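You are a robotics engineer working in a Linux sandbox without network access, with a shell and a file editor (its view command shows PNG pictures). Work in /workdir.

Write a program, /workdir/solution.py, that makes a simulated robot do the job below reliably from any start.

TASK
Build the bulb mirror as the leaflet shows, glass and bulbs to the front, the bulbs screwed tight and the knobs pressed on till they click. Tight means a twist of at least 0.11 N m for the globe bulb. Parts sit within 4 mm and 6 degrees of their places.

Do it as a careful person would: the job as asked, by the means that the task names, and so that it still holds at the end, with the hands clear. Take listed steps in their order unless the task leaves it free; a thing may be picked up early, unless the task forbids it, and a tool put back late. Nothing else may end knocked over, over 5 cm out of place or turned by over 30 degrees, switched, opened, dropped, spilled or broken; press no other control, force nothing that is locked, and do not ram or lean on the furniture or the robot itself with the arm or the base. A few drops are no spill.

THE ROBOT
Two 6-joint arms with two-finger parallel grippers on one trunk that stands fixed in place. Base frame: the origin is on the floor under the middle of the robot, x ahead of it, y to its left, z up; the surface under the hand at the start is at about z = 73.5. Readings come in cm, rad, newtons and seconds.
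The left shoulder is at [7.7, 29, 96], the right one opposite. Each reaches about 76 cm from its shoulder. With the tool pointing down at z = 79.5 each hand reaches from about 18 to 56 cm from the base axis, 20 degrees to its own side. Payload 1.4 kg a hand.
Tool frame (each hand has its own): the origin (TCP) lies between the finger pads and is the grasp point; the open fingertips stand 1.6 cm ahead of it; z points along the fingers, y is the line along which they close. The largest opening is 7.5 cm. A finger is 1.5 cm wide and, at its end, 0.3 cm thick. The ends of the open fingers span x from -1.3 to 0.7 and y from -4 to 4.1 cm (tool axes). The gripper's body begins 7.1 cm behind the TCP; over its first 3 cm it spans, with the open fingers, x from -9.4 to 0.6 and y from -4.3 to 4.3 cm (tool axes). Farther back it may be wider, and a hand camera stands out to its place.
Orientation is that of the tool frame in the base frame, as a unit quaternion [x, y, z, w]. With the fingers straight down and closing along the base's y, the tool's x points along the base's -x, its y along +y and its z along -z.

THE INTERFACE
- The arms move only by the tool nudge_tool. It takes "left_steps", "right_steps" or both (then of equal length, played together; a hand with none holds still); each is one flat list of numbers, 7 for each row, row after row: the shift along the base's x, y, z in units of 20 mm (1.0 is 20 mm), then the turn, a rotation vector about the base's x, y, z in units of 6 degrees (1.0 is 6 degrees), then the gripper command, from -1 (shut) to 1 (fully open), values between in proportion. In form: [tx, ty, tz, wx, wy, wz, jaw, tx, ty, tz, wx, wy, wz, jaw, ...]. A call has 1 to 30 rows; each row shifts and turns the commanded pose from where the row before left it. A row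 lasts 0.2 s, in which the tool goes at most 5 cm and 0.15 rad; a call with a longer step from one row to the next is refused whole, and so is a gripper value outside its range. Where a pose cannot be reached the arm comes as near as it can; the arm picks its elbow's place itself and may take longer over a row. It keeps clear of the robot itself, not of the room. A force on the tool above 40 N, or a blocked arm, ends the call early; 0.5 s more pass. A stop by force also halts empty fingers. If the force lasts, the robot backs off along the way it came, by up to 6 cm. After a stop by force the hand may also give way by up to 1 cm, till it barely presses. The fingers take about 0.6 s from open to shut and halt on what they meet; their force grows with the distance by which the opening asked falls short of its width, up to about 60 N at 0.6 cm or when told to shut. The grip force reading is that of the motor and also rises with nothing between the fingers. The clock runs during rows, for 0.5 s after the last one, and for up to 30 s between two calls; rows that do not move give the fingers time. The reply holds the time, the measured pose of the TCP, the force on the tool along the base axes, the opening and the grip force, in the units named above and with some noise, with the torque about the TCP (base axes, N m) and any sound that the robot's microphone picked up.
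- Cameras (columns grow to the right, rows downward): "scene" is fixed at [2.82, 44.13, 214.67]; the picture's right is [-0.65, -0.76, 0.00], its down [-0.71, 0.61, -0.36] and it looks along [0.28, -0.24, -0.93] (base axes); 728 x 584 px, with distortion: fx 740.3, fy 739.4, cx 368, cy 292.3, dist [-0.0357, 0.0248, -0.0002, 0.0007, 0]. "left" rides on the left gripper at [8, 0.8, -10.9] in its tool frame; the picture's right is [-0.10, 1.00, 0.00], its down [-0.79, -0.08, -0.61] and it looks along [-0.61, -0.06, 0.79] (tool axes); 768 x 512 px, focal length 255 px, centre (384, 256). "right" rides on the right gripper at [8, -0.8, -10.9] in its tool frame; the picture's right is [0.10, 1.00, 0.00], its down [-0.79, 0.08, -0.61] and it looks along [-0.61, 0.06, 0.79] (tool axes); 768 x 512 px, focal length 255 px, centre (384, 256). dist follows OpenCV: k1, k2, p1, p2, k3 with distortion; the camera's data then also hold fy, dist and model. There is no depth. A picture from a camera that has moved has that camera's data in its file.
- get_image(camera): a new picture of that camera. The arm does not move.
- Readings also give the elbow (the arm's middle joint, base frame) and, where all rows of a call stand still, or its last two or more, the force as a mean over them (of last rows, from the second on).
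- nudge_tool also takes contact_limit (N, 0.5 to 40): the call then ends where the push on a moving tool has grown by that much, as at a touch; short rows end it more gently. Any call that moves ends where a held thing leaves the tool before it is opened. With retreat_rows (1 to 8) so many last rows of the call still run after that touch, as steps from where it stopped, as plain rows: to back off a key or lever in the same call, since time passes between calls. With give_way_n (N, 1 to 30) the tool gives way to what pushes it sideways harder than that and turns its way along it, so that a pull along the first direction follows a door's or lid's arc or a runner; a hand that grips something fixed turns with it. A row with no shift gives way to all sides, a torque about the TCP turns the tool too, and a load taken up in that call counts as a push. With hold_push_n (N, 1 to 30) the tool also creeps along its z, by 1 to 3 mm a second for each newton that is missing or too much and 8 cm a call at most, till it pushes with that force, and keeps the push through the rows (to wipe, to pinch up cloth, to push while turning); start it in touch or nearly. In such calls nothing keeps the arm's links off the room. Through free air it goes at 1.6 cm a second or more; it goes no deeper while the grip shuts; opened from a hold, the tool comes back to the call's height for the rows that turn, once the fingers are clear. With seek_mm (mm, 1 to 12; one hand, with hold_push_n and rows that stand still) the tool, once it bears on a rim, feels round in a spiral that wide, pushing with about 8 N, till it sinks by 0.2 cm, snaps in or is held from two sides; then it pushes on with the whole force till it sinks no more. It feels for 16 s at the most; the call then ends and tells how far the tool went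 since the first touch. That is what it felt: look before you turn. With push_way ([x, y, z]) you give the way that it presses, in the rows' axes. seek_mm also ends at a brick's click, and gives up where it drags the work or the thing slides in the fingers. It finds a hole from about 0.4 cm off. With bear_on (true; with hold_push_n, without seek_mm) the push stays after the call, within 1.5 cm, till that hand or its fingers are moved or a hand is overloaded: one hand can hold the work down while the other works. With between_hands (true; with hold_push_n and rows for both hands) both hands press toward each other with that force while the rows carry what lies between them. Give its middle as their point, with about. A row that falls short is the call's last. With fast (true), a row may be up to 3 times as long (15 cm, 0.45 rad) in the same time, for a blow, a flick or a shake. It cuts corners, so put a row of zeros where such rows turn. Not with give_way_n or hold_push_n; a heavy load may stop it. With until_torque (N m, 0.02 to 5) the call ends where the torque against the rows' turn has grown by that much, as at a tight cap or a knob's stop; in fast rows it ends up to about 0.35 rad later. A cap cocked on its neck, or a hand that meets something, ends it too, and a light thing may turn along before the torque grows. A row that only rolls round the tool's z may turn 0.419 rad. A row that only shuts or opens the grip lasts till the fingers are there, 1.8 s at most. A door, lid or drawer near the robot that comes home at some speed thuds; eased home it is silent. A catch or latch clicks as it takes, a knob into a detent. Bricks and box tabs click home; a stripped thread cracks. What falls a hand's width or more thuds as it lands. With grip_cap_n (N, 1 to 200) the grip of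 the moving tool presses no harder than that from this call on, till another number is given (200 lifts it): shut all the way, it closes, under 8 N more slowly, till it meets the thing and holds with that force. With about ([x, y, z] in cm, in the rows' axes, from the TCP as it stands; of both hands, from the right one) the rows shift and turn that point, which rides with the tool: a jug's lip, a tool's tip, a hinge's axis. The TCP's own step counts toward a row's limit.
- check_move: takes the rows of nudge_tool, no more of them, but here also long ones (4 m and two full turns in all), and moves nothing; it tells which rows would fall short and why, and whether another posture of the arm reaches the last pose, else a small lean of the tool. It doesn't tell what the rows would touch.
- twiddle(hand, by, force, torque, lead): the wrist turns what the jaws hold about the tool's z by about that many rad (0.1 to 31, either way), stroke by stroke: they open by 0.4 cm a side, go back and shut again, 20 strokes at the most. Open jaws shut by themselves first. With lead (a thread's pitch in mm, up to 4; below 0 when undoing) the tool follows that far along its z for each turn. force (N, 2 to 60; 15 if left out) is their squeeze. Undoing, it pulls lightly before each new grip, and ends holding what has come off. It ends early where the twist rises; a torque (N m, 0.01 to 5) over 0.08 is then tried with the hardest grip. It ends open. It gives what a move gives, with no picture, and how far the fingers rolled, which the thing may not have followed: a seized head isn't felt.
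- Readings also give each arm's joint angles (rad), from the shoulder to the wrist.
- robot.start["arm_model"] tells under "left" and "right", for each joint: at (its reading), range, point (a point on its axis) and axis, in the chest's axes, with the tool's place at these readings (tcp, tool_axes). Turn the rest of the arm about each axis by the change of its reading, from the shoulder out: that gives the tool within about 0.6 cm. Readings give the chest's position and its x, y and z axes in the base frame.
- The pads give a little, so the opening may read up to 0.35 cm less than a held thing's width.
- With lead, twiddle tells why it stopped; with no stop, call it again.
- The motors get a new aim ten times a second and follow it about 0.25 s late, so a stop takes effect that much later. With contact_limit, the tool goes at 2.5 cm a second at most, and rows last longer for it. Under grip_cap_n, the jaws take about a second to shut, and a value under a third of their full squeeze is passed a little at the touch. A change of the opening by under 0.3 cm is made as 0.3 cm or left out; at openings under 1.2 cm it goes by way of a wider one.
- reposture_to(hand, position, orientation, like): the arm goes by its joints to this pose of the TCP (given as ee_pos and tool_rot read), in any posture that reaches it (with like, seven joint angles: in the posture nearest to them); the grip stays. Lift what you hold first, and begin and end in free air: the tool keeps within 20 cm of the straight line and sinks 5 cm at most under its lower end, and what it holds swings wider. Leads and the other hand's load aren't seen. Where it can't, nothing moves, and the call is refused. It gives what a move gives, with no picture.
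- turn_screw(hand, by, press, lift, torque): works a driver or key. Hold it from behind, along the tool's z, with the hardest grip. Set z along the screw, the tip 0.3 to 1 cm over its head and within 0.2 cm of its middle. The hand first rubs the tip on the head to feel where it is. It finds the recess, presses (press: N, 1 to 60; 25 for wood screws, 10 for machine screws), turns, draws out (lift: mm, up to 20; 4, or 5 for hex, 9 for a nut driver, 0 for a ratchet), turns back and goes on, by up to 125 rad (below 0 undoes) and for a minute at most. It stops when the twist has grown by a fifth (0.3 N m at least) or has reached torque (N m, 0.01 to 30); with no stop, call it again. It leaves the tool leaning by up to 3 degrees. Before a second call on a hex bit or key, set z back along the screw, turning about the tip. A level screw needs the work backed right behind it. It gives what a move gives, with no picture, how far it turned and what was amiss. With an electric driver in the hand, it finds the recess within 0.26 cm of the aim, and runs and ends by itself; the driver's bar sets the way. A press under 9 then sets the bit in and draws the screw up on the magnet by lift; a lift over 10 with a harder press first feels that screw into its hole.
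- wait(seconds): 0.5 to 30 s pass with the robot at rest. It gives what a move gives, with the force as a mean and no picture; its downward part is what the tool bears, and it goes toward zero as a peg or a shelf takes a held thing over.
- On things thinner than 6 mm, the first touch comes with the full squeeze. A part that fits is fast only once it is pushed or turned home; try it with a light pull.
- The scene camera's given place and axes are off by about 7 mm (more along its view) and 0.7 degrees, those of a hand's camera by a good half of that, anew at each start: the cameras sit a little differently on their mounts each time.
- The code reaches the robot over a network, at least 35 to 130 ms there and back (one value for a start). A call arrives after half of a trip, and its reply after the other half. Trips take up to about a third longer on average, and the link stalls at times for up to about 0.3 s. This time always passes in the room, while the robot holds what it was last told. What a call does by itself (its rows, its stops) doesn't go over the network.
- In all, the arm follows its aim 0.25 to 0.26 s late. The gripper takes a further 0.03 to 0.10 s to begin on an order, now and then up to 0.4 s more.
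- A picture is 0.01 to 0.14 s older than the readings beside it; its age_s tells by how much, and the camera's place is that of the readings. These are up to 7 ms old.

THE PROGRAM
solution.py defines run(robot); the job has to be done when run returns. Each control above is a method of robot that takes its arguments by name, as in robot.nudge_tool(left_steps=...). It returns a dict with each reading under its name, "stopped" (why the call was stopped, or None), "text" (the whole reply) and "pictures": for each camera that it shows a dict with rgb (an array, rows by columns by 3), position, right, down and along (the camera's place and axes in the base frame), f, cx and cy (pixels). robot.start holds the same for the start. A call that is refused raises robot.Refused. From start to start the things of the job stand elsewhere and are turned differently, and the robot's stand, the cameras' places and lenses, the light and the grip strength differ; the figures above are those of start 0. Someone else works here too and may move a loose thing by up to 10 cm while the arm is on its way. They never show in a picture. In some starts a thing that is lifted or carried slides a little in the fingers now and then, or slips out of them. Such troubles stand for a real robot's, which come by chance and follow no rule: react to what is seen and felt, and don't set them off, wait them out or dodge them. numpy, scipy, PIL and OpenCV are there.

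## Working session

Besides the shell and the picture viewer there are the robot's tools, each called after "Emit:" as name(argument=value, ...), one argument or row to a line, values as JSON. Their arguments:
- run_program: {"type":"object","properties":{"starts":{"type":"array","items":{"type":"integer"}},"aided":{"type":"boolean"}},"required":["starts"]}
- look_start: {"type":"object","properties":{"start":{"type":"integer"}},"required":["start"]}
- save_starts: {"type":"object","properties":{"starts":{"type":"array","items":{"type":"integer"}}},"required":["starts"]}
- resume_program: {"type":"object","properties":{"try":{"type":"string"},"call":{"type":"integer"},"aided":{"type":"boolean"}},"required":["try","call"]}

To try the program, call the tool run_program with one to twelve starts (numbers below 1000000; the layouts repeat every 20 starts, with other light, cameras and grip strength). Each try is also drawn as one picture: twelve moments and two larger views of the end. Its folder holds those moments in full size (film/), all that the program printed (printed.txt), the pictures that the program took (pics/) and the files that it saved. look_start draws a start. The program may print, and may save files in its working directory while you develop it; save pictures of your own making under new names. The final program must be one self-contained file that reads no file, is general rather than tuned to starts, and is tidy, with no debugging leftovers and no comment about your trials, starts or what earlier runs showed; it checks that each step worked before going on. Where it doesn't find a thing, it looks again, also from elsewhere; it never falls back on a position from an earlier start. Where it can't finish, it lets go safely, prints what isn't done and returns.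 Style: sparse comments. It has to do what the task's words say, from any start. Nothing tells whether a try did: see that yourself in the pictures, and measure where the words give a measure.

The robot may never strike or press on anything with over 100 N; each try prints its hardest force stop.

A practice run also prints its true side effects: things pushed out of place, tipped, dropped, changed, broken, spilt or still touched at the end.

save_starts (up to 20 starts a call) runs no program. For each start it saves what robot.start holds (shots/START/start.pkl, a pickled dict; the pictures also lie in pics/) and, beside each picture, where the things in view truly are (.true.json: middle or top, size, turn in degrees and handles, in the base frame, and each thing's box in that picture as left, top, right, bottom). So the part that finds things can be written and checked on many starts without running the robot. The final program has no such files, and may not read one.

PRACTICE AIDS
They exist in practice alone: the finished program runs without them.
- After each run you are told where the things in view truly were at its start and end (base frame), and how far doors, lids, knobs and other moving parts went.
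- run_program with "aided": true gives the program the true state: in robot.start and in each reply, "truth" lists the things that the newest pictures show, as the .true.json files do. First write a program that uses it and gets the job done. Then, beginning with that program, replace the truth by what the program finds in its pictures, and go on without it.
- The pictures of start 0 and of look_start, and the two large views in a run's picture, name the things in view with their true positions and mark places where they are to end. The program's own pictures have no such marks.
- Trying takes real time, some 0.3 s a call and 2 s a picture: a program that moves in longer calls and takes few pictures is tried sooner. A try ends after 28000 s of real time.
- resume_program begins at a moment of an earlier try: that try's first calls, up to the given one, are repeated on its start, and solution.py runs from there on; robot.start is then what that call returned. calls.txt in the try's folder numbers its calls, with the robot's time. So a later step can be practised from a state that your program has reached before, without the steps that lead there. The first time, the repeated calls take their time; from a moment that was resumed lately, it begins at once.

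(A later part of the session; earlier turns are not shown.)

Emit:
run_program(
  starts=[185,188,191,196,198,180,182,184,193,199],
)

```text
start 185: the program ran to its end; ended at 1887 s after 1026 calls; force stops 0; side effects: none; picture: runs/034_start185/film.png
truly, at the start (base frame, cm): mirror base middle [37.8, -1.6, 75.5], turned -94.0 degrees; mirror post middle [39.0, 27.7, 76.0], turned -90.0 degrees; mirror post middle [39.0, 20.0, 76.0], turned -90.0 degrees; mirror top rail middle [38.4, 35.6, 76.0], turned 0.0 degrees; gold finial middle [22.4, 33.5, 75.5], turned -46.0 degrees; gold finial middle [24.6, 17.8, 75.5], turned 25.0 degrees; mirror pane middle [47.6, -34.0, 82.1], turned -91.0 degrees; globe bulb middle [30.7, -26.2, 77.3], turned -91.0 degrees; globe bulb middle [30.6, -33.6, 77.3], turned -91.0 degrees; globe bulb middle [30.4, -41.0, 77.3], turned -91.0 degrees; globe bulb middle [38.2, -26.4, 77.3], turned -91.0 degrees; globe bulb middle [38.1, -33.8, 77.3], turned -91.0 degrees; globe bulb middle [37.9, -41.2, 77.3], turned -91.0 degrees; control knob middle [24.1, -29.5, 74.8], turned -91.0 degrees; control knob middle [24.1, -36.6, 74.8], turned -131.0 degrees; frame parts tray middle [36.2, 28.0, 74.3], turned -90.0 degrees
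truly, at the end (base frame, cm): mirror base middle [45.7, -4.4, 75.5], turned -96.0 degrees; mirror post middle [46.1, -15.0, 85.8], turned -96.0 degrees; mirror post middle [48.3, 5.9, 85.8], turned -96.0 degrees; mirror top rail middle [47.2, -4.6, 94.3], turned -96.0 degrees; gold finial middle [49.0, 5.8, 97.7], turned -22.0 degrees; gold finial middle [46.8, -15.1, 97.7], turned -37.0 degrees; mirror pane middle [48.3, -4.7, 84.4], turned -96.0 degrees; globe bulb middle [44.3, 6.3, 88.7], turned 84.0 degrees; globe bulb middle [42.1, -14.6, 81.1], turned 84.0 degrees; globe bulb middle [44.3, 6.3, 81.1], turned 84.0 degrees; globe bulb middle [42.8, -8.1, 94.3], turned 84.0 degrees; globe bulb middle [43.6, -0.2, 94.3], turned 84.0 degrees; globe bulb middle [42.1, -14.6, 88.7], turned 84.0 degrees; control knob middle [43.1, -0.2, 77.5], turned -54.0 degrees; control knob middle [42.3, -8.0, 77.5], turned -48.0 degrees; bulb tray middle [36.1, -33.7, 74.8], turned -91.0 degrees
The mirror is built.

start 188: the program ran to its end; ended at 1749 s after 927 calls; force stops 0; side effects: none; picture: runs/034_start188/film.png
truly, at the start (base frame, cm): mirror base middle [50.3, 1.2, 75.5], turned -93.0 degrees; mirror post middle [51.7, 32.6, 76.0], turned -84.0 degrees; mirror post middle [55.6, 25.1, 76.2], turned -98.0 degrees; mirror top rail middle [50.2, 40.4, 76.0], turned 6.0 degrees; gold finial middle [36.4, 19.9, 75.5], turned 169.0 degrees; gold finial middle [40.7, 20.2, 75.5], turned -179.0 degrees; mirror pane middle [61.8, -29.5, 82.1], turned -90.0 degrees; globe bulb middle [44.8, -22.1, 77.3], turned -90.0 degrees; globe bulb middle [44.8, -29.5, 77.3], turned -90.0 degrees; globe bulb middle [44.8, -36.9, 77.3], turned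 -90.0 degrees; globe bulb middle [52.3, -22.1, 77.3], turned -90.0 degrees; globe bulb middle [52.3, -29.5, 77.3], turned -90.0 degrees; globe bulb middle [52.3, -36.9, 77.3], turned -90.0 degrees; control knob middle [38.3, -25.5, 74.8], turned -90.0 degrees; control knob middle [38.3, -33.5, 74.8], turned -90.0 degrees; bulb tray middle [50.3, -29.5, 74.8], turned -90.0 degrees
truly, at the end (base frame, cm): mirror base middle [59.9, -1.1, 75.5], turned -81.0 degrees; mirror post middle [63.1, -11.2, 85.8], turned -81.0 degrees; mirror post middle [59.7, 9.5, 85.8], turned -81.0 degrees; mirror top rail middle [61.4, -0.9, 94.3], turned 99.0 degrees; gold finial middle [60.4, 9.6, 97.7], turned 69.0 degrees; gold finial middle [63.7, -11.1, 97.7], turned 106.0 degrees; mirror pane middle [62.4, -0.7, 84.4], turned -81.0 degrees; globe bulb middle [55.7, 8.9, 88.7], turned 99.0 degrees; globe bulb middle [59.1, -11.8, 81.1], turned 99.0 degrees; globe bulb middle [55.7, 8.9, 81.1], turned 99.0 degrees; globe bulb middle [58.0, -5.5, 94.3], turned 99.0 degrees; globe bulb middle [56.7, 2.4, 94.3], turned 99.0 degrees; globe bulb middle [59.1, -11.8, 88.7], turned -81.0 degrees; control knob middle [57.5, -5.4, 77.5], turned -96.0 degrees; control knob middle [56.3, 2.3, 77.5], turned -125.0 degrees; frame parts tray middle [49.0, 33.3, 74.3], turned -82.0 degrees
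The mirror is built.

start 191: the program ran to its end; ended at 1014 s after 540 calls; force stops 8, the hardest at 49 N; side effects: none; picture: runs/034_start191/film.png
truly, at the start (base frame, cm): mirror base middle [35.2, 8.4, 75.5], turned 136.0 degrees; mirror post middle [38.5, 39.5, 76.0], turned -88.0 degrees; mirror post middle [38.7, 31.8, 76.0], turned -88.0 degrees; mirror top rail middle [37.6, 47.4, 76.0], turned 2.0 degrees; gold finial middle [22.8, 31.8, 75.5], turned -71.0 degrees; mirror pane middle [46.3, -23.3, 82.1], turned -91.0 degrees; globe bulb middle [29.4, -15.8, 77.3], turned -91.0 degrees; globe bulb middle [29.4, -23.2, 77.3], turned -91.0 degrees; globe bulb middle [29.3, -30.6, 77.3], turned -91.0 degrees; globe bulb middle [36.9, -15.9, 77.3], turned -91.0 degrees; globe bulb middle [36.9, -23.3, 77.3], turned -91.0 degrees; globe bulb middle [36.8, -30.7, 77.3], turned -91.0 degrees; control knob middle [22.9, -19.1, 74.8], turned -91.0 degrees; control knob middle [22.8, -27.1, 74.8], turned -91.0 degrees; bulb tray middle [34.9, -23.2, 74.8], turned -91.0 degrees; frame parts tray middle [35.6, 39.7, 74.3], turned -88.0 degrees
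truly, at the end (base frame, cm): mirror base middle [36.0, 4.6, 75.5], turned -111.0 degrees; mirror post middle [33.7, -5.8, 85.8], turned -111.0 degrees; mirror post middle [41.1, 13.8, 85.8], turned -110.0 degrees; mirror pane middle [38.4, 3.7, 84.4], turned -110.0 degrees; globe bulb middle [29.2, -17.2, 77.3], turned -90.0 degrees; globe bulb middle [29.2, -24.6, 77.3], turned -90.0 degrees; globe bulb middle [29.2, -32.0, 77.3], turned -90.0 degrees; globe bulb middle [36.7, -17.2, 77.3], turned -90.0 degrees; globe bulb middle [36.7, -24.6, 77.3], turned -90.0 degrees; globe bulb middle [36.7, -32.0, 77.3], turned -90.0 degrees; control knob middle [22.7, -20.6, 74.8], turned -90.0 degrees; control knob middle [22.7, -28.6, 74.8], turned -90.0 degrees; bulb tray middle [34.7, -24.6, 74.8], turned -90.0 degrees
Not done: still to fit: pane, rail, finial, finial, knob, knob, bulb, bulb, bulb, bulb, bulb, bulb.

start 196: the program ran to its end; ended at 2055 s after 1069 calls; force stops 0; side effects: none; picture: runs/034_start196/film.png
truly, at the start (base frame, cm): mirror base middle [35.2, 1.6, 75.5], turned -109.0 degrees; mirror post middle [37.8, 34.9, 76.0], turned -86.0 degrees; mirror post middle [38.3, 27.2, 76.0], turned -86.0 degrees; mirror top rail middle [36.7, 42.7, 76.0], turned 4.0 degrees; gold finial middle [21.7, 38.2, 75.5], turned -86.0 degrees; gold finial middle [22.3, 22.8, 75.5], turned 23.0 degrees; mirror pane middle [46.0, -30.6, 82.1], turned -89.0 degrees; globe bulb middle [28.8, -23.5, 77.3], turned -89.0 degrees; globe bulb middle [29.0, -30.9, 77.3], turned -89.0 degrees; globe bulb middle [29.1, -38.3, 77.3], turned -89.0 degrees; globe bulb middle [36.3, -23.4, 77.3], turned -89.0 degrees; globe bulb middle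 [36.5, -30.8, 77.3], turned -89.0 degrees; globe bulb middle [36.6, -38.2, 77.3], turned -89.0 degrees; control knob middle [22.4, -27.1, 74.8], turned -89.0 degrees; control knob middle [21.5, -33.6, 74.8], turned 130.0 degrees; bulb tray middle [34.5, -30.8, 74.8], turned -89.0 degrees
truly, at the end (base frame, cm): mirror base middle [46.4, 5.9, 75.5], turned -87.0 degrees; mirror post middle [47.4, 16.5, 85.8], turned -87.0 degrees; mirror post middle [48.6, -4.5, 85.8], turned -87.0 degrees; mirror top rail middle [48.0, 6.0, 94.3], turned -87.0 degrees; gold finial middle [49.2, -4.4, 97.7], turned 81.0 degrees; gold finial middle [48.1, 16.5, 97.7], turned 33.0 degrees; mirror pane middle [49.0, 6.0, 84.4], turned -87.0 degrees; globe bulb middle [43.3, 16.3, 88.7], turned 93.0 degrees; globe bulb middle [44.5, -4.7, 81.1], turned 93.0 degrees; globe bulb middle [43.3, 16.3, 81.1], turned 93.0 degrees; globe bulb middle [44.2, 1.8, 94.3], turned 93.0 degrees; globe bulb middle [43.7, 9.7, 94.3], turned 93.0 degrees; globe bulb middle [44.5, -4.7, 88.7], turned 93.0 degrees; control knob middle [43.2, 9.6, 77.5], turned 78.0 degrees; control knob middle [43.6, 1.8, 77.5], turned -3.0 degrees; frame parts tray middle [34.9, 35.0, 74.3], turned -86.0 degrees
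The mirror is built.

start 198: the program ran to its end; ended at 1819 s after 942 calls; force stops 0; side effects: none; picture: runs/034_start198/film.png
truly, at the start (base frame, cm): mirror base middle [55.7, 17.5, 75.5], turned -104.0 degrees; mirror post middle [54.6, 51.5, 76.0], turned -86.0 degrees; mirror post middle [55.1, 43.8, 76.0], turned -86.0 degrees; mirror top rail middle [53.4, 59.4, 76.0], turned 4.0 degrees; gold finial middle [38.4, 51.6, 75.5], turned 141.0 degrees; gold finial middle [43.1, 33.2, 75.1], turned -89.0 degrees; mirror pane middle [61.3, -12.8, 82.1], turned -86.0 degrees; globe bulb middle [43.9, -6.5, 77.3], turned -86.0 degrees; globe bulb middle [44.4, -13.9, 77.3], turned -86.0 degrees; globe bulb middle [44.8, -21.3, 77.3], turned -86.0 degrees; globe bulb middle [51.4, -6.1, 77.3], turned -86.0 degrees; globe bulb middle [51.8, -13.4, 77.3], turned -86.0 degrees; globe bulb middle [52.3, -20.8, 77.3], turned -86.0 degrees; control knob middle [37.6, -10.4, 74.8], turned -86.0 degrees; control knob middle [38.1, -18.3, 74.8], turned -86.0 degrees; frame parts tray middle [51.7, 51.6, 74.3], turned -86.0 degrees
truly, at the end (base frame, cm): mirror base middle [46.4, 17.1, 75.5], turned -60.0 degrees; mirror post middle [42.5, 27.0, 85.8], turned -61.0 degrees; mirror post middle [52.9, 8.7, 85.8], turned -61.0 degrees; mirror top rail middle [47.7, 17.8, 94.3], turned -60.0 degrees; gold finial middle [53.5, 9.0, 97.7], turned 85.0 degrees; gold finial middle [43.1, 27.3, 97.7], turned 60.0 degrees; mirror pane middle [48.6, 18.3, 84.4], turned -60.0 degrees; globe bulb middle [39.0, 25.0, 88.7], turned 119.0 degrees; globe bulb middle [49.4, 6.8, 81.1], turned 119.0 degrees; globe bulb middle [39.0, 25.0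, 81.1], turned 119.0 degrees; globe bulb middle [46.2, 12.3, 94.3], turned 120.0 degrees; globe bulb middle [42.2, 19.3, 94.3], turned 120.0 degrees; globe bulb middle [49.4, 6.8, 88.7], turned 119.0 degrees; control knob middle [45.7, 12.2, 77.5], turned 64.0 degrees; control knob middle [41.8, 19.0, 77.5], turned 4.0 degrees; frame parts tray middle [52.0, 52.0, 74.3], turned -85.0 degrees
The mirror is built.

start 180: the program ran to its end; ended at 1978 s after 986 calls; force stops 0; side effects: none; picture: runs/034_start180/film.png
truly, at the start (base frame, cm): mirror base middle [46.1, 18.8, 75.5], turned -171.0 degrees; mirror post middle [47.1, 51.2, 76.0], turned -91.0 degrees; mirror post middle [49.8, 42.7, 76.0], turned -91.0 degrees; mirror top rail middle [49.4, 58.3, 76.0], turned -1.0 degrees; gold finial middle [38.4, 33.4, 75.1], turned 14.0 degrees; gold finial middle [34.1, 40.8, 75.5], turned 17.0 degrees; mirror pane middle [57.4, -16.3, 82.1], turned -97.0 degrees; globe bulb middle [41.4, -7.0, 77.3], turned -97.0 degrees; globe bulb middle [40.5, -14.3, 77.3], turned -97.0 degrees; globe bulb middle [39.7, -21.7, 77.3], turned -97.0 degrees; globe bulb middle [48.8, -7.8, 77.3], turned -97.0 degrees; globe bulb middle [48.0, -15.2, 77.3], turned -97.0 degrees; globe bulb middle [47.1, -22.5, 77.3], turned -97.0 degrees; control knob middle [34.5, -9.6, 74.8], turned -97.0 degrees; control knob middle [33.6, -17.6, 74.8], turned -97.0 degrees; folded shorts middle [44.4, -69.5, 75.9], turned -89.0 degrees
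truly, at the end (base frame, cm): mirror base middle [49.0, 18.6, 75.5], turned -62.0 degrees; mirror post middle [45.4, 28.7, 85.8], turned -62.0 degrees; mirror post middle [55.3, 10.2, 85.8], turned -62.0 degrees; mirror top rail middle [50.3, 19.4, 94.3], turned -62.0 degrees; gold finial middle [46.0, 29.0, 97.7], turned 164.0 degrees; gold finial middle [55.9, 10.5, 97.7], turned 29.0 degrees; mirror pane middle [51.3, 19.9, 84.4], turned -62.0 degrees; globe bulb middle [41.9, 26.8, 88.7], turned 118.0 degrees; globe bulb middle [51.7, 8.2, 81.1], turned 118.0 degrees; globe bulb middle [41.9, 26.8, 81.1], turned 118.0 degrees; globe bulb middle [48.6, 14.0, 94.3], turned 118.0 degrees; globe bulb middle [44.9, 21.1, 94.3], turned 118.0 degrees; globe bulb middle [51.7, 8.2, 88.7], turned 118.0 degrees; control knob middle [48.2, 13.8, 77.5], turned 50.0 degrees; control knob middle [44.5, 20.7, 77.5], turned 19.0 degrees; frame parts tray middle [47.4, 50.9, 74.3], turned -88.0 degrees
The mirror is built.

start 182: the program ran to its end; ended at 1881 s after 940 calls; force stops 0; side effects: none; picture: runs/034_start182/film.png
truly, at the start (base frame, cm): mirror base middle [42.3, 5.6, 75.5], turned -8.0 degrees; mirror post middle [42.4, 40.5, 76.0], turned -87.0 degrees; mirror post middle [42.9, 32.8, 76.0], turned -87.0 degrees; mirror top rail middle [41.3, 48.3, 76.0], turned 3.0 degrees; gold finial middle [26.3, 43.8, 75.5], turned -87.0 degrees; gold finial middle [26.4, 23.6, 75.1], turned -113.0 degrees; mirror pane middle [51.8, -24.5, 82.1], turned -90.0 degrees; globe bulb middle [34.8, -17.1, 77.3], turned -90.0 degrees; globe bulb middle [34.8, -24.5, 77.3], turned -90.0 degrees; globe bulb middle [34.8, -31.9, 77.3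], turned -90.0 degrees; globe bulb middle [42.3, -17.1, 77.3], turned -90.0 degrees; globe bulb middle [42.3, -24.5, 77.3], turned -90.0 degrees; globe bulb middle [42.3, -31.9, 77.3], turned -90.0 degrees; control knob middle [28.3, -20.5, 74.8], turned -90.0 degrees; control knob middle [28.3, -28.5, 74.8], turned -90.0 degrees; frame parts tray middle [39.5, 40.6, 74.3], turned -87.0 degrees
truly, at the end (base frame, cm): mirror base middle [51.6, 4.6, 75.5], turned -79.0 degrees; mirror post middle [51.0, 15.2, 85.8], turned -79.0 degrees; mirror post middle [55.2, -5.4, 85.8], turned -79.0 degrees; mirror top rail middle [53.1, 4.9, 94.3], turned -79.0 degrees; gold finial middle [51.7, 15.4, 97.7], turned -125.0 degrees; gold finial middle [55.8, -5.2, 97.7], turned -169.0 degrees; mirror pane middle [54.1, 5.1, 84.4], turned -78.0 degrees; globe bulb middle [47.1, 14.4, 88.7], turned 101.0 degrees; globe bulb middle [51.2, -6.2, 81.1], turned 101.0 degrees; globe bulb middle [47.1, 14.4, 81.1], turned 101.0 degrees; globe bulb middle [49.9, 0.2, 94.3], turned 101.0 degrees; globe bulb middle [48.4, 8.0, 94.3], turned 101.0 degrees; globe bulb middle [51.2, -6.2, 88.7], turned 101.0 degrees; control knob middle [47.9, 7.9, 77.5], turned 55.0 degrees; control knob middle [49.4, 0.2, 77.5], turned -4.0 degrees; frame parts tray middle [39.5, 40.6, 74.3], turned -87.0 degrees
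The mirror is built.

start 184: the program ran to its end; ended at 1976 s after 1014 calls; force stops 0; side effects: none; picture: runs/034_start184/film.png
truly, at the start (base frame, cm): mirror base middle [35.4, 15.3, 75.5], turned 176.0 degrees; mirror post middle [38.5, 41.1, 76.0], turned -84.0 degrees; mirror post middle [40.3, 35.1, 76.0], turned -87.0 degrees; mirror top rail middle [37.0, 48.9, 76.0], turned 6.0 degrees; gold finial middle [22.2, 43.7, 75.5], turned -84.0 degrees; gold finial middle [22.3, 39.4, 75.5], turned 95.0 degrees; mirror pane middle [47.1, -24.9, 82.1], turned -89.0 degrees; globe bulb middle [29.9, -17.8, 77.3], turned -89.0 degrees; globe bulb middle [30.1, -25.2, 77.3], turned -89.0 degrees; globe bulb middle [30.2, -32.6, 77.3], turned -89.0 degrees; globe bulb middle [37.4, -17.7, 77.3], turned -89.0 degrees; globe bulb middle [37.6, -25.1, 77.3], turned -89.0 degrees; globe bulb middle [37.7, -32.5, 77.3], turned -89.0 degrees; control knob middle [23.5, -21.3, 74.8], turned -89.0 degrees; control knob middle [25.1, -27.4, 74.8], turned -36.0 degrees; bulb tray middle [35.6, -25.1, 74.8], turned -89.0 degrees
truly, at the end (base frame, cm): mirror base middle [48.3, 3.8, 75.5], turned -91.0 degrees; mirror post middle [49.8, -6.7, 85.8], turned -90.0 degrees; mirror post middle [50.0, 14.4, 85.8], turned -91.0 degrees; mirror top rail middle [50.0, 3.9, 94.3], turned -91.0 degrees; gold finial middle [50.5, -6.7, 97.7], turned 120.0 degrees; gold finial middle [50.7, 14.3, 97.7], turned -35.0 degrees; mirror pane middle [51.0, 3.8, 84.4], turned -91.0 degrees; globe bulb middle [45.8, -6.6, 88.7], turned 90.0 degrees; globe bulb middle [46.0, 14.4, 88.7], turned 89.0 degrees; globe bulb middle [45.8, -6.6, 81.1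], turned 90.0 degrees; globe bulb middle [45.9, -0.1, 94.3], turned 89.0 degrees; globe bulb middle [45.9, 7.9, 94.3], turned 89.0 degrees; control knob middle [45.4, 7.8, 77.5], turned 45.0 degrees; control knob middle [45.3, 0.0, 77.5], turned 27.0 degrees; frame parts tray middle [35.6, 41.1, 74.3], turned -84.0 degrees; bulb tray middle [35.6, -25.1, 74.8], turned -89.0 degrees
The mirror is built.

start 193: the program ran to its end; ended at 1970 s after 1011 calls; force stops 0; side effects: none; picture: runs/034_start193/film.png
truly, at the start (base frame, cm): mirror base middle [41.9, -4.5, 75.5], turned 30.0 degrees; mirror post middle [42.3, 32.9, 76.0], turned -86.0 degrees; mirror post middle [42.8, 25.2, 76.0], turned -86.0 degrees; mirror top rail middle [41.1, 40.8, 76.0], turned 4.0 degrees; gold finial middle [26.5, 21.8, 75.5], turned -60.0 degrees; gold finial middle [29.8, 14.0, 75.1], turned 85.0 degrees; mirror pane middle [51.8, -34.5, 82.1], turned -90.0 degrees; globe bulb middle [34.8, -27.1, 77.3], turned -90.0 degrees; globe bulb middle [34.8, -34.5, 77.3], turned -90.0 degrees; globe bulb middle [34.8, -41.9, 77.3], turned -90.0 degrees; globe bulb middle [42.3, -27.1, 77.3], turned -90.0 degrees; globe bulb middle [42.3, -34.5, 77.3], turned -90.0 degrees; globe bulb middle [42.3, -41.9, 77.3], turned -90.0 degrees; control knob middle [28.3, -30.5, 74.8], turned -90.0 degrees; control knob middle [26.6, -37.9, 74.8], turned 75.0 degrees; frame parts tray middle [39.4, 33.0, 74.3], turned -86.0 degrees
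truly, at the end (base frame, cm): mirror base middle [49.3, -4.6, 75.5], turned -100.0 degrees; mirror post middle [48.9, -15.2, 85.8], turned -101.0 degrees; mirror post middle [52.7, 5.5, 85.8], turned -100.0 degrees; mirror top rail middle [50.8, -4.8, 94.3], turned 80.0 degrees; gold finial middle [53.4, 5.3, 97.8], turned 20.0 degrees; gold finial middle [49.6, -15.3, 97.8], turned 45.0 degrees; mirror pane middle [51.8, -5.0, 84.4], turned -100.0 degrees; globe bulb middle [48.7, 6.2, 88.7], turned 80.0 degrees; globe bulb middle [45.0, -14.4, 81.1], turned 79.0 degrees; globe bulb middle [48.7, 6.2, 81.1], turned 80.0 degrees; globe bulb middle [46.1, -8.0, 94.3], turned 80.0 degrees; globe bulb middle [47.6, -0.2, 94.3], turned 80.0 degrees; globe bulb middle [45.0, -14.4, 88.7], turned 79.0 degrees; control knob middle [47.1, -0.2, 77.5], turned -41.0 degrees; control knob middle [45.6, -7.9, 77.5], turned 139.0 degrees; bulb tray middle [37.5, -34.8, 74.8], turned -91.0 degrees
The mirror is built.

start 199: the program ran to its end; ended at 1898 s after 958 calls; force stops 0; side effects: none; picture: runs/034_start199/film.png
truly, at the start (base frame, cm): mirror base middle [35.3, 12.0, 75.5], turned -18.0 degrees; mirror post middle [38.6, 42.0, 76.0], turned -92.0 degrees; mirror post middle [38.3, 34.4, 76.0], turned -92.0 degrees; mirror top rail middle [38.3, 50.0, 76.0], turned -2.0 degrees; gold finial middle [22.9, 46.9, 75.5], turned -92.0 degrees; gold finial middle [22.2, 32.0, 75.5], turned 138.0 degrees; mirror pane middle [46.8, -19.5, 82.1], turned -90.0 degrees; globe bulb middle [29.8, -12.1, 77.3], turned -90.0 degrees; globe bulb middle [29.8, -19.5, 77.3], turned -90.0 degrees; globe bulb middle [29.8, -26.9, 77.3], turned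 -90.0 degrees; globe bulb middle [37.3, -12.1, 77.3], turned -90.0 degrees; globe bulb middle [37.3, -19.5, 77.3], turned -90.0 degrees; globe bulb middle [37.3, -26.9, 77.3], turned -90.0 degrees; control knob middle [21.9, -16.4, 74.8], turned -61.0 degrees; control knob middle [23.3, -23.5, 74.8], turned -90.0 degrees; bulb tray middle [35.3, -19.5, 74.8], turned -90.0 degrees
truly, at the end (base frame, cm): mirror base middle [47.6, 8.1, 75.5], turned -92.0 degrees; mirror post middle [48.7, -2.5, 85.8], turned -92.0 degrees; mirror post middle [49.6, 18.5, 85.8], turned -92.0 degrees; mirror top rail middle [49.1, 7.9, 94.3], turned -92.0 degrees; gold finial middle [49.4, -2.6, 97.7], turned 118.0 degrees; gold finial middle [50.2, 18.4, 97.7], turned 148.0 degrees; mirror pane middle [50.2, 7.9, 84.4], turned -92.0 degrees; globe bulb middle [45.5, 18.7, 88.7], turned 88.0 degrees; globe bulb middle [44.7, -2.3, 81.1], turned 88.0 degrees; globe bulb middle [45.5, 18.7, 81.1], turned -92.0 degrees; globe bulb middle [44.7, -2.3, 88.7], turned 88.0 degrees; globe bulb middle [44.9, 4.1, 94.3], turned 88.0 degrees; globe bulb middle [45.2, 12.1, 94.3], turned 88.0 degrees; control knob middle [44.8, 12.1, 77.5], turned 56.0 degrees; control knob middle [44.4, 4.3, 77.5], turned -4.0 degrees; frame parts tray middle [35.8, 42.5, 74.3], turned -92.0 degrees
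The mirror is built.
```

```bash
cd /workdir; cp solution.py dev/final_b.py; ls runs/034_start184 runs/034_start184/film; cat runs/034_start191/printed.txt; grep -n -i "stop\|force" runs/034_start191/calls.txt | cut -c1-200 | head -30
```

```text
runs/034_start184:
calls.txt
film
film.png
pics
printed.txt
solution.py

runs/034_start184/film:
00_0s.png
01_53s.png
02_115s.png
03_188s.png
04_309s.png
05_482s.png
06_669s.png
07_877s.png
08_1084s.png
09_1338s.png
10_1649s.png
11_1976s.png
Not done: still to fit: pane, rail, finial, finial, knob, knob, bulb, bulb, bulb, bulb, bulb, bulb.
```

View /workdir/runs/034_start184/film.png

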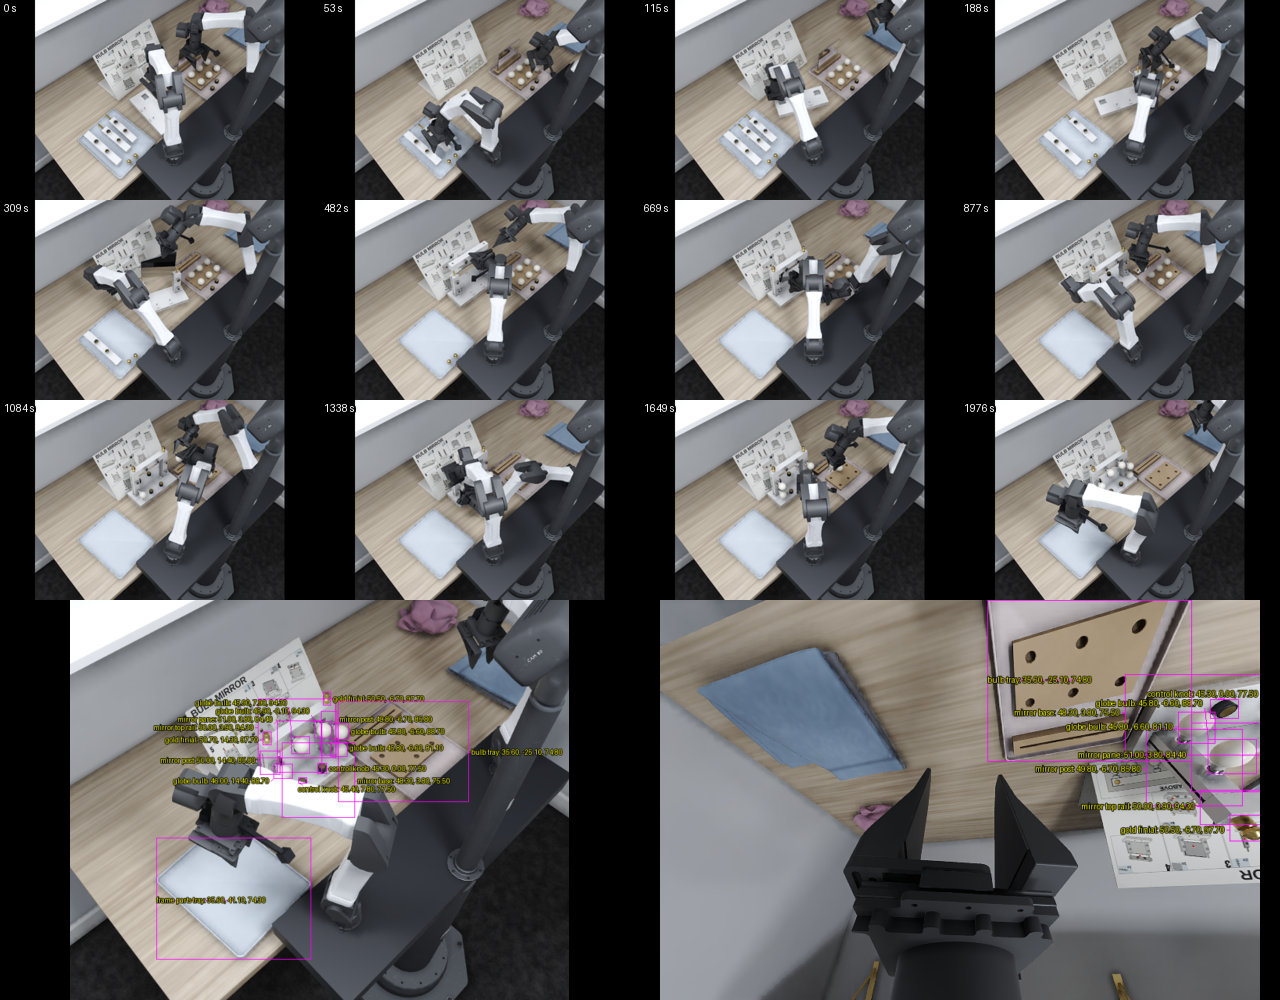

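View /workdir/runs/034_start191/film.png

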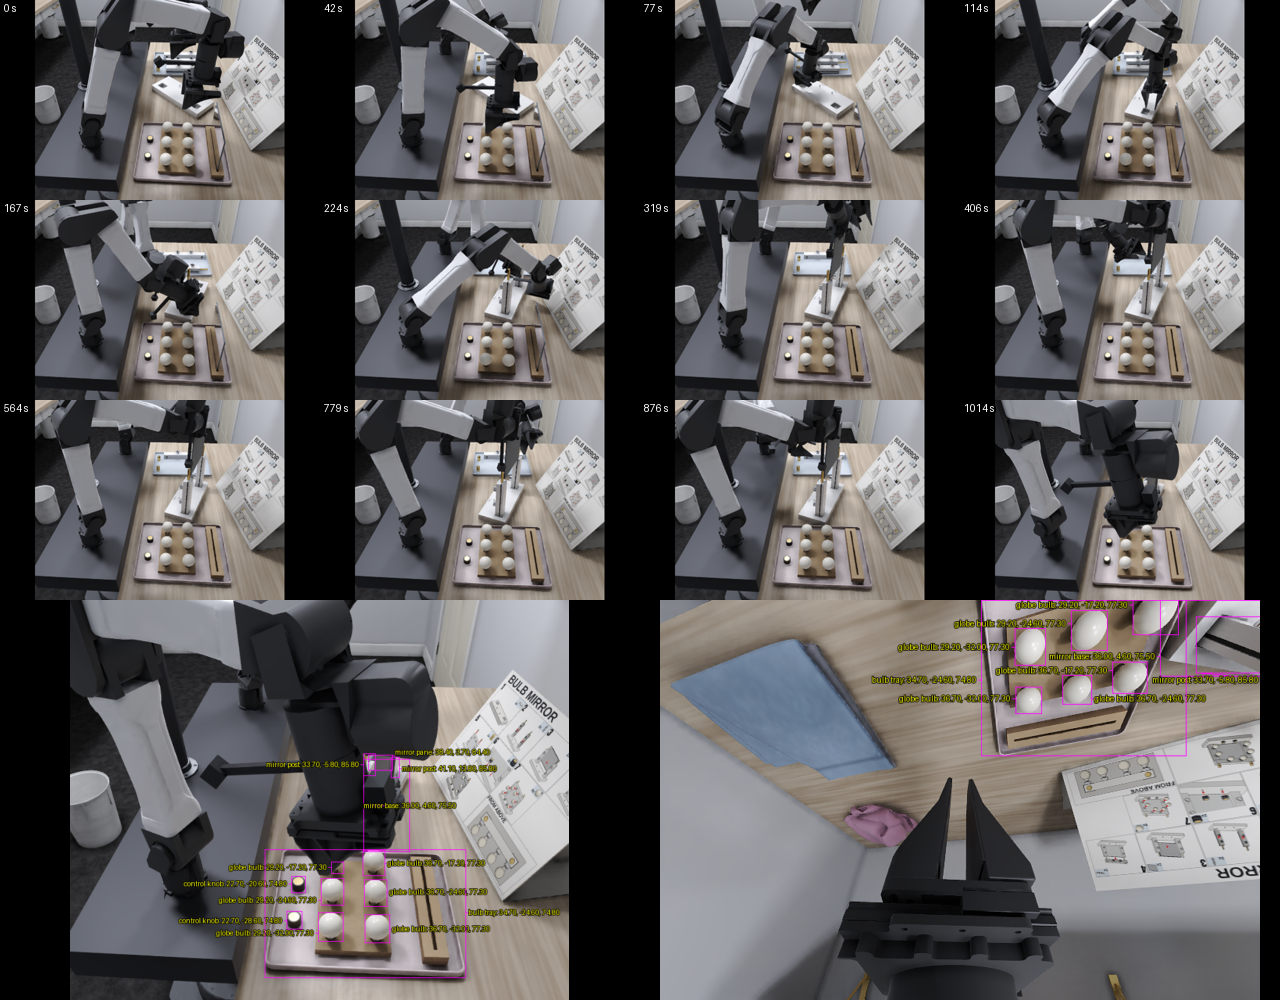

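```bash
cd /workdir && head -3 runs/034_start191/calls.txt | cut -c1-250; sed -n '150,156p;480,540p' runs/034_start191/calls.txt | cut -c1-120 | head -70; ls runs/034_start184/pics | tail -8; ls runs/034_start191/pics/*.png | wc -l; cat dev/pv.py; grep -il "thud\|slip\|left the tool" runs/034_*/calls.txt
```

```text
1 3.9 s nudge_tool
2 6.8 s nudge_tool
3 8.6 s nudge_tool
150 283.8 s nudge_tool
151 284.8 s nudge_tool
152 286.0 s nudge_tool
153 287.2 s nudge_tool
154 288.6 s nudge_tool
155 289.8 s nudge_tool
156 294.0 s nudge_tool
480 892.7 s nudge_tool
481 894.7 s nudge_tool
482 896.7 s nudge_tool
483 898.9 s nudge_tool
484 901.1 s nudge_tool
485 902.9 s nudge_tool
486 904.4 s nudge_tool
487 904.5 s get_image
488 909.9 s nudge_tool
489 910.0 s get_image
490 911.4 s nudge_tool
491 911.5 s get_image
492 913.0 s nudge_tool
493 922.0 s nudge_tool
494 922.1 s get_image
495 930.6 s nudge_tool
496 930.7 s get_image
497 932.2 s nudge_tool
498 932.3 s get_image
499 932.5 s get_image
500 933.8 s nudge_tool
501 934.8 s nudge_tool
502 936.0 s nudge_tool
503 937.2 s nudge_tool
504 938.6 s nudge_tool
505 939.8 s nudge_tool
506 941.8 s nudge_tool
507 944.0 s nudge_tool
508 946.2 s nudge_tool
509 948.4 s nudge_tool
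510 950.5 s nudge_tool
511 952.0 s nudge_tool
512 952.3 s get_image
513 957.7 s nudge_tool
514 957.8 s get_image
515 962.5 s nudge_tool
516 963.5 s nudge_tool
517 963.6 s get_image
518 965.4 s nudge_tool
519 972.1 s nudge_tool
520 972.2 s get_image
521 980.6 s nudge_tool
522 980.7 s get_image
523 982.2 s nudge_tool
524 982.3 s get_image
525 982.5 s get_image
526 983.8 s nudge_tool
527 984.8 s nudge_tool
528 986.1 s nudge_tool
529 987.3 s nudge_tool
530 988.5 s nudge_tool
531 989.8 s nudge_tool
532 991.9 s nudge_tool
533 994.1 s nudge_tool
534 996.4 s nudge_tool
535 998.5 s nudge_tool
536 1000.2 s nudge_tool
537 1001.2 s nudge_tool
538 1003.8 s nudge_tool
539 1008.7 s nudge_tool
540 1013.7 s nudge_tool
987_left.json
987_left.png
991_right.json
991_right.png
996_right.json
996_right.png
998_right.json
998_right.png
157
import sys,glob,cv2,numpy as np,json
run=glob.glob(f'/workdir/runs/{sys.argv[1]}*')[0]; lo,hi,cols=map(int,sys.argv[2:5]); k=float(sys.argv[5]) if len(sys.argv)>5 else 0.5
fs=sorted((int(f.split('/')[-1].split('_')[0]),f) for f in glob.glob(run+'/pics/*.png')); ims=[]
for n,f in fs:
    if lo<=n<=hi:
        im=cv2.resize(cv2.imread(f),None,fx=k,fy=k,interpolation=cv2.INTER_AREA); cv2.putText(im,f.split('/')[-1][:-4],(4,14),0,0.5,(0,0,255),1); ims.append(im)
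while len(ims)%cols: ims.append(ims[0]*0)
cv2.imwrite('/workdir/v/a.png',np.vstack([np.hstack(ims[i:i+cols]) for i in range(0,len(ims),cols)])); print(len(ims))
```

```bash
cd /workdir && ls runs/034_start184/pics/*.png | sed 's/.*\///' | sort -n | tail -5; python dev/pv.py 034_start184 1000 1020 2 0.9 && cp v/a.png v/b.png; python dev/pv.py 034_start191 487 525 4 0.48; cat runs/034_start191/pics/512_*.json | cut -c1-400
```

```text
1067_left.png
1072_right.png
1074_left.png
1076_right.png
1078_left.png
8
12cat: 'runs/034_start191/pics/512_*.json': No such file or directory
```

View /workdir/v/b.png

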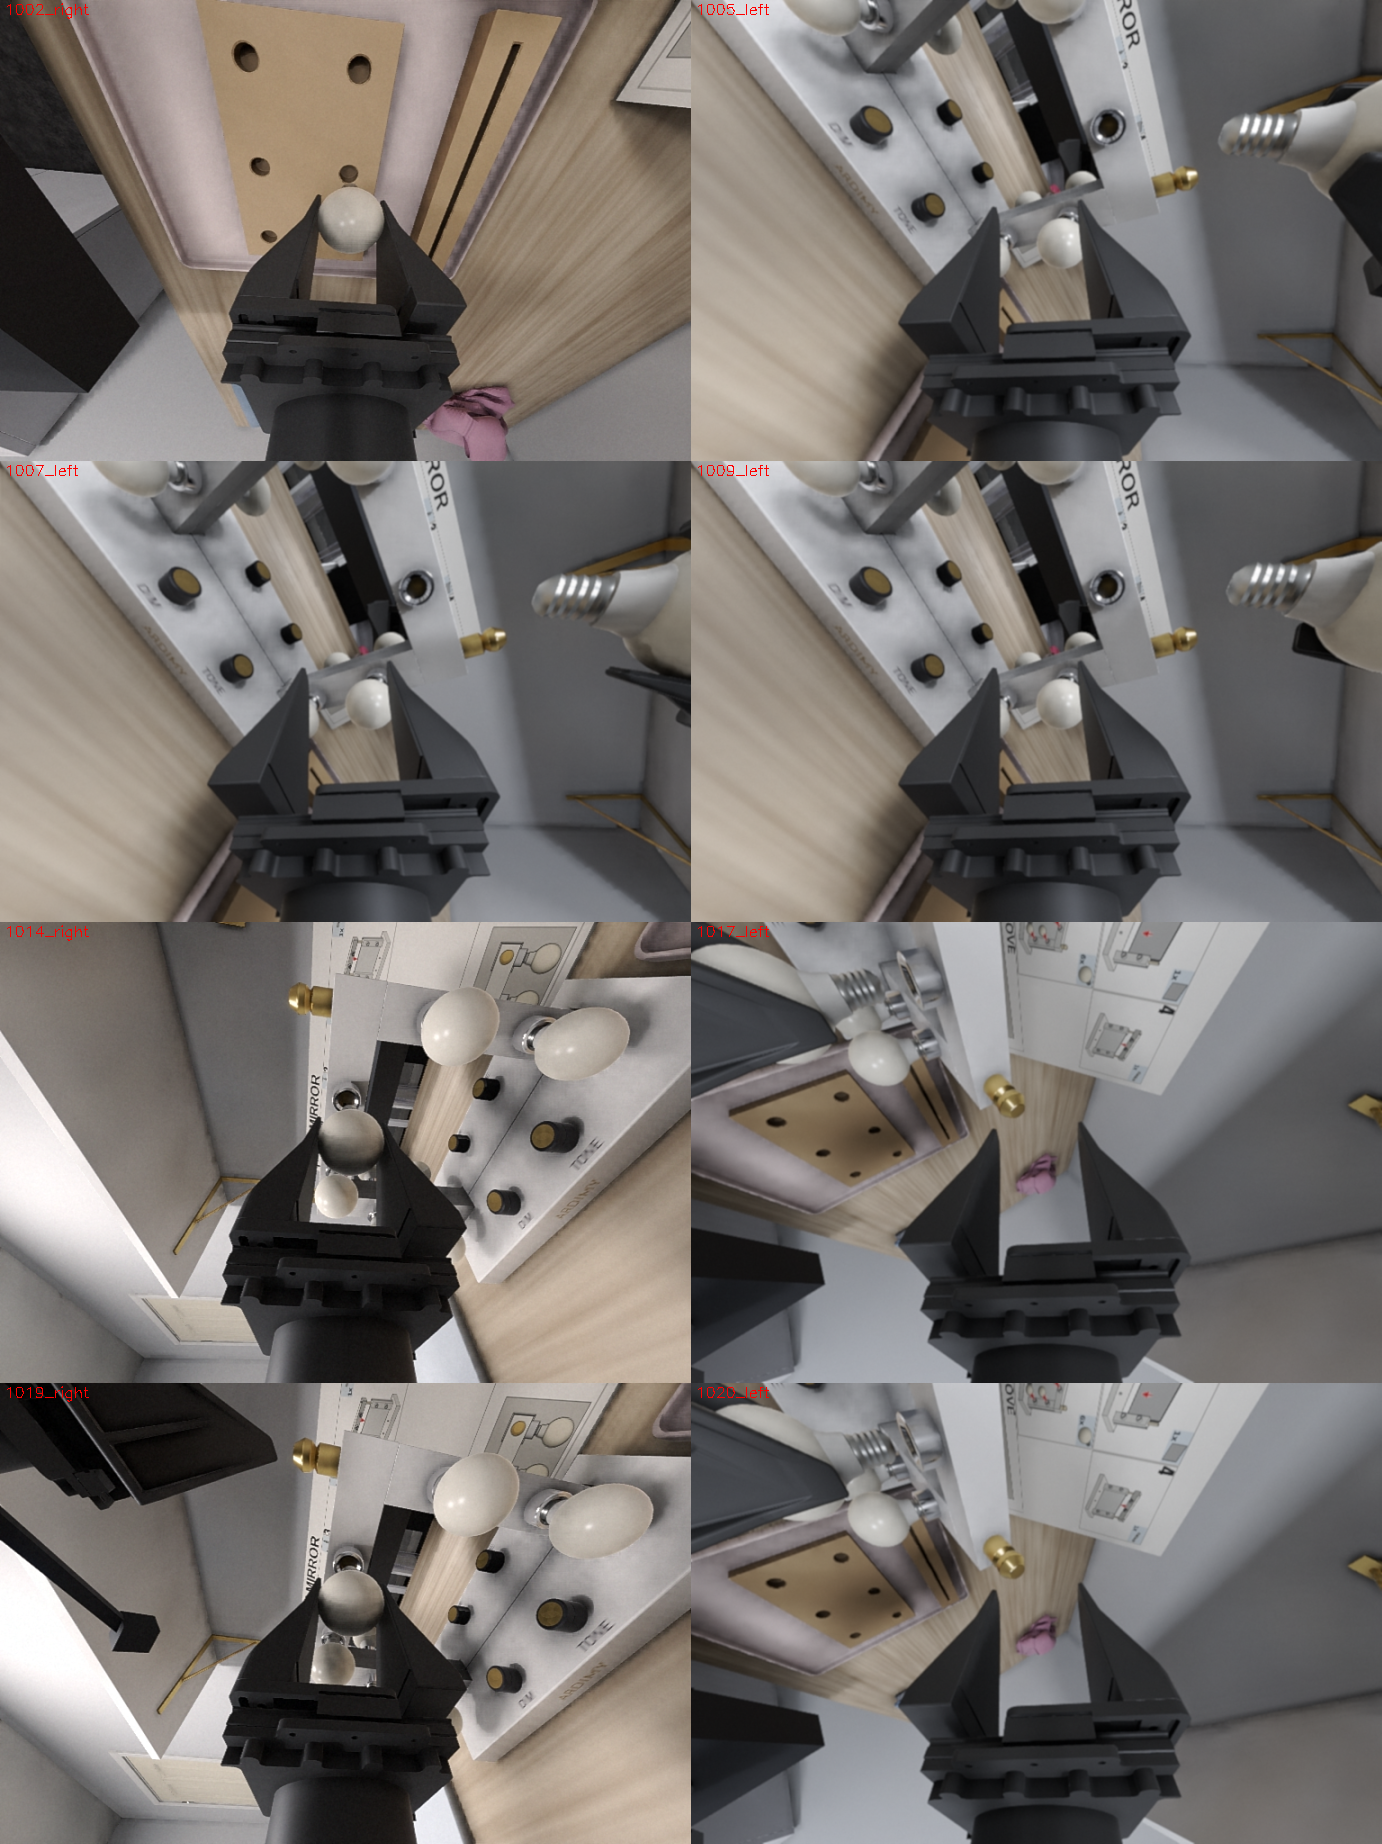

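View /workdir/v/a.png

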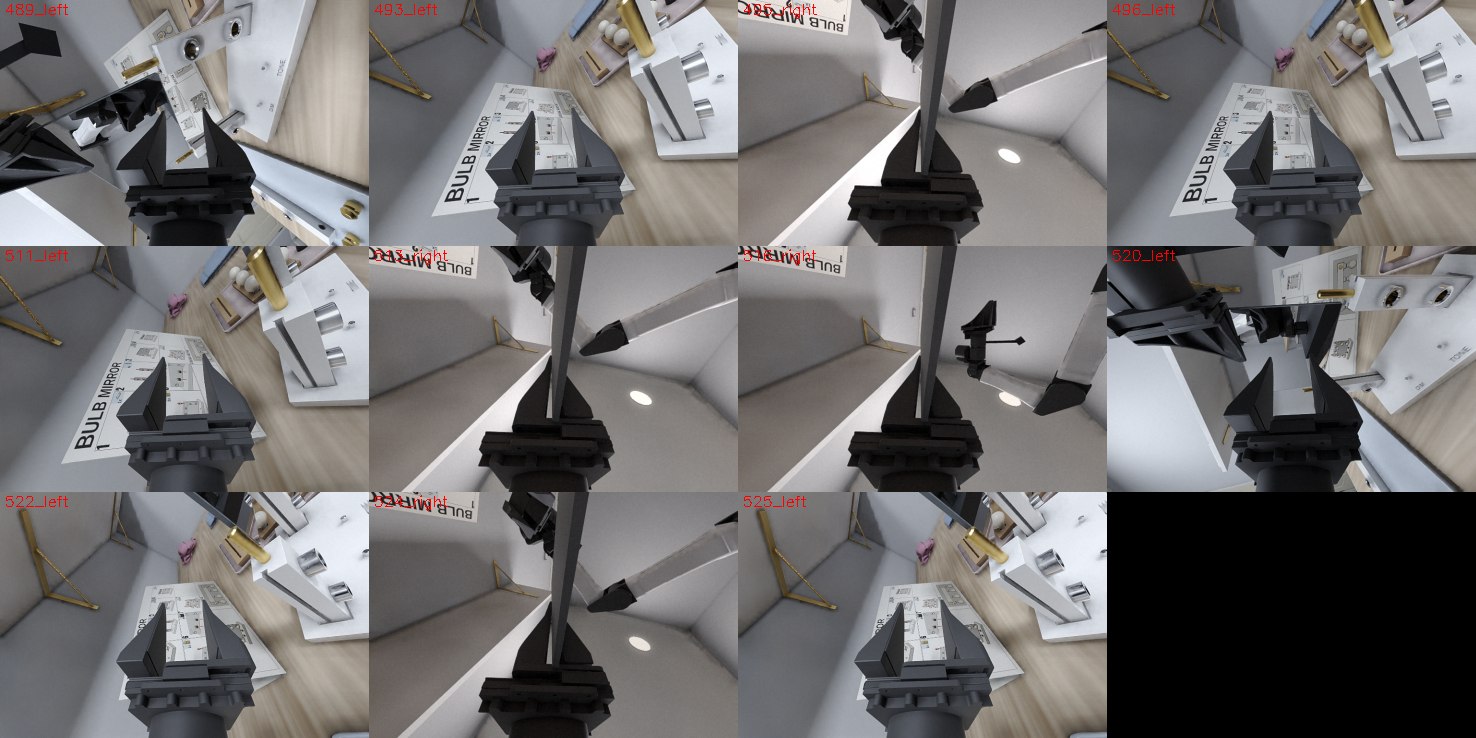

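```bash
cd /workdir && python dev/pv.py 034_start184 1072 1080 2 0.9; awk '{print $4}' runs/034_start191/calls.txt | tr '\n' ' ' | sed 's/nudge_tool/n/g; s/get_image/I/g; s/ //g' | cut -c120-540
```

```text
4
nnnInnnInnnInInnnnInInnInnInIInnnnnnnnIInnnIInnnIInnnIInnInInInnnInInIInnnnnnnnIInnnIInnnIInnnIInnnnInInInnnInInIInnnnnnnnnnnnnInInInnInInIInnnnnnnnnnnInInnInnInInIInnnnnnnnnnnInInInnInnInIInnnnnnnnnnnnnInInInnInInIInnnnnnnnnnnnnnnIInnInInInnnnInInIInnnnnnnnnnnInInInnInInIInnnnnnnnnnnInInInnnInnInIInnnnnnnnnnnnnInInInnnInnInIInnnnnnnnnnnnnnInInnInnInInIInnnnnnnnnnnInInInnInInIInnnnnnnnnnnnInInnInnInInIInnnnnnnnnnnnnnn
```

View /workdir/v/a.png

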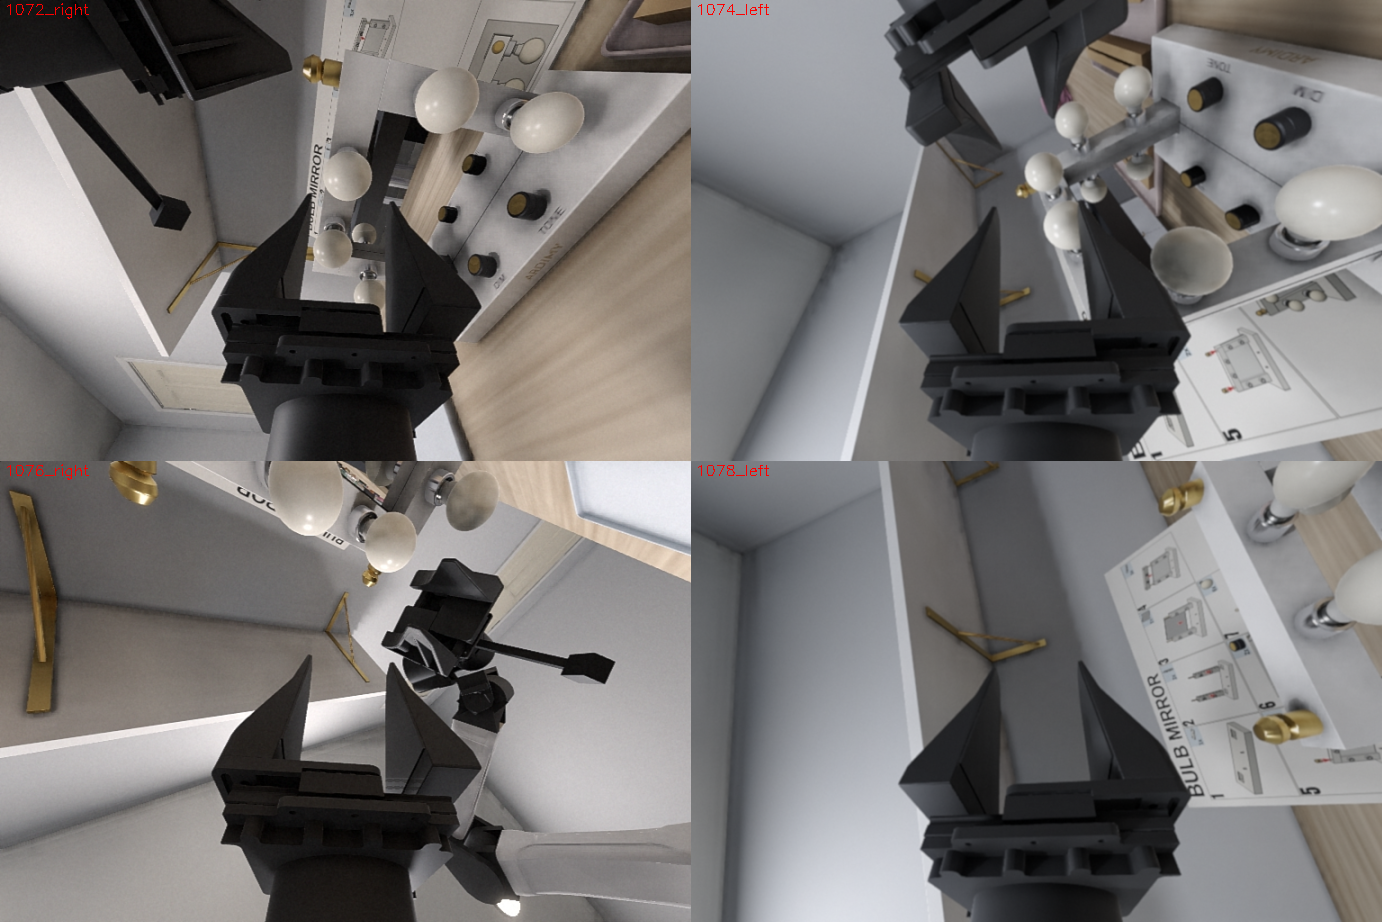

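Emit:
look_start(
  start=191,
)

```text
time_s: 0.0
left_ee_pos: [31.08, 11.76, 96.39]
left_tool_rot: [0.004, 1.0, -0.002, -0.004]
left_force: [-0.1, 0.3, -0.7]
left_torque: [0.0, 0.01, 0.0]
left_finger_gap: 7.5
left_grip_force: 0.0
left_joint angles: [0.552, 0.291, 0.0, 1.557, 1.299, 1.564, 0.543]
left_elbow: [14.21, 24.99, 121.3]
right_ee_pos: [34.42, -19.39, 96.33]
right_tool_rot: [-0.005, 1.0, 0.004, 0.002]
right_force: [-0.3, -0.6, 0.9]
right_torque: [0.04, 0.02, 0.03]
right_finger_gap: 7.5
right_grip_force: 0.1
right_joint angles: [0.311, 0.276, 0.0, 1.578, 1.283, 1.564, 0.302]
right_elbow: [14.7, -27.19, 121.4]
chest position: [-0.01, -0.01, 95.97]
chest axes: [[1.0, 0.0, 0.0], [0.0, 1.0, 0.0], [0.0, 0.0, 1.0]]
pictures: runs/035_start191/pics/000_scene.png, runs/035_start191/pics/000_right.png, runs/035_start191/pics/000_left.png
```

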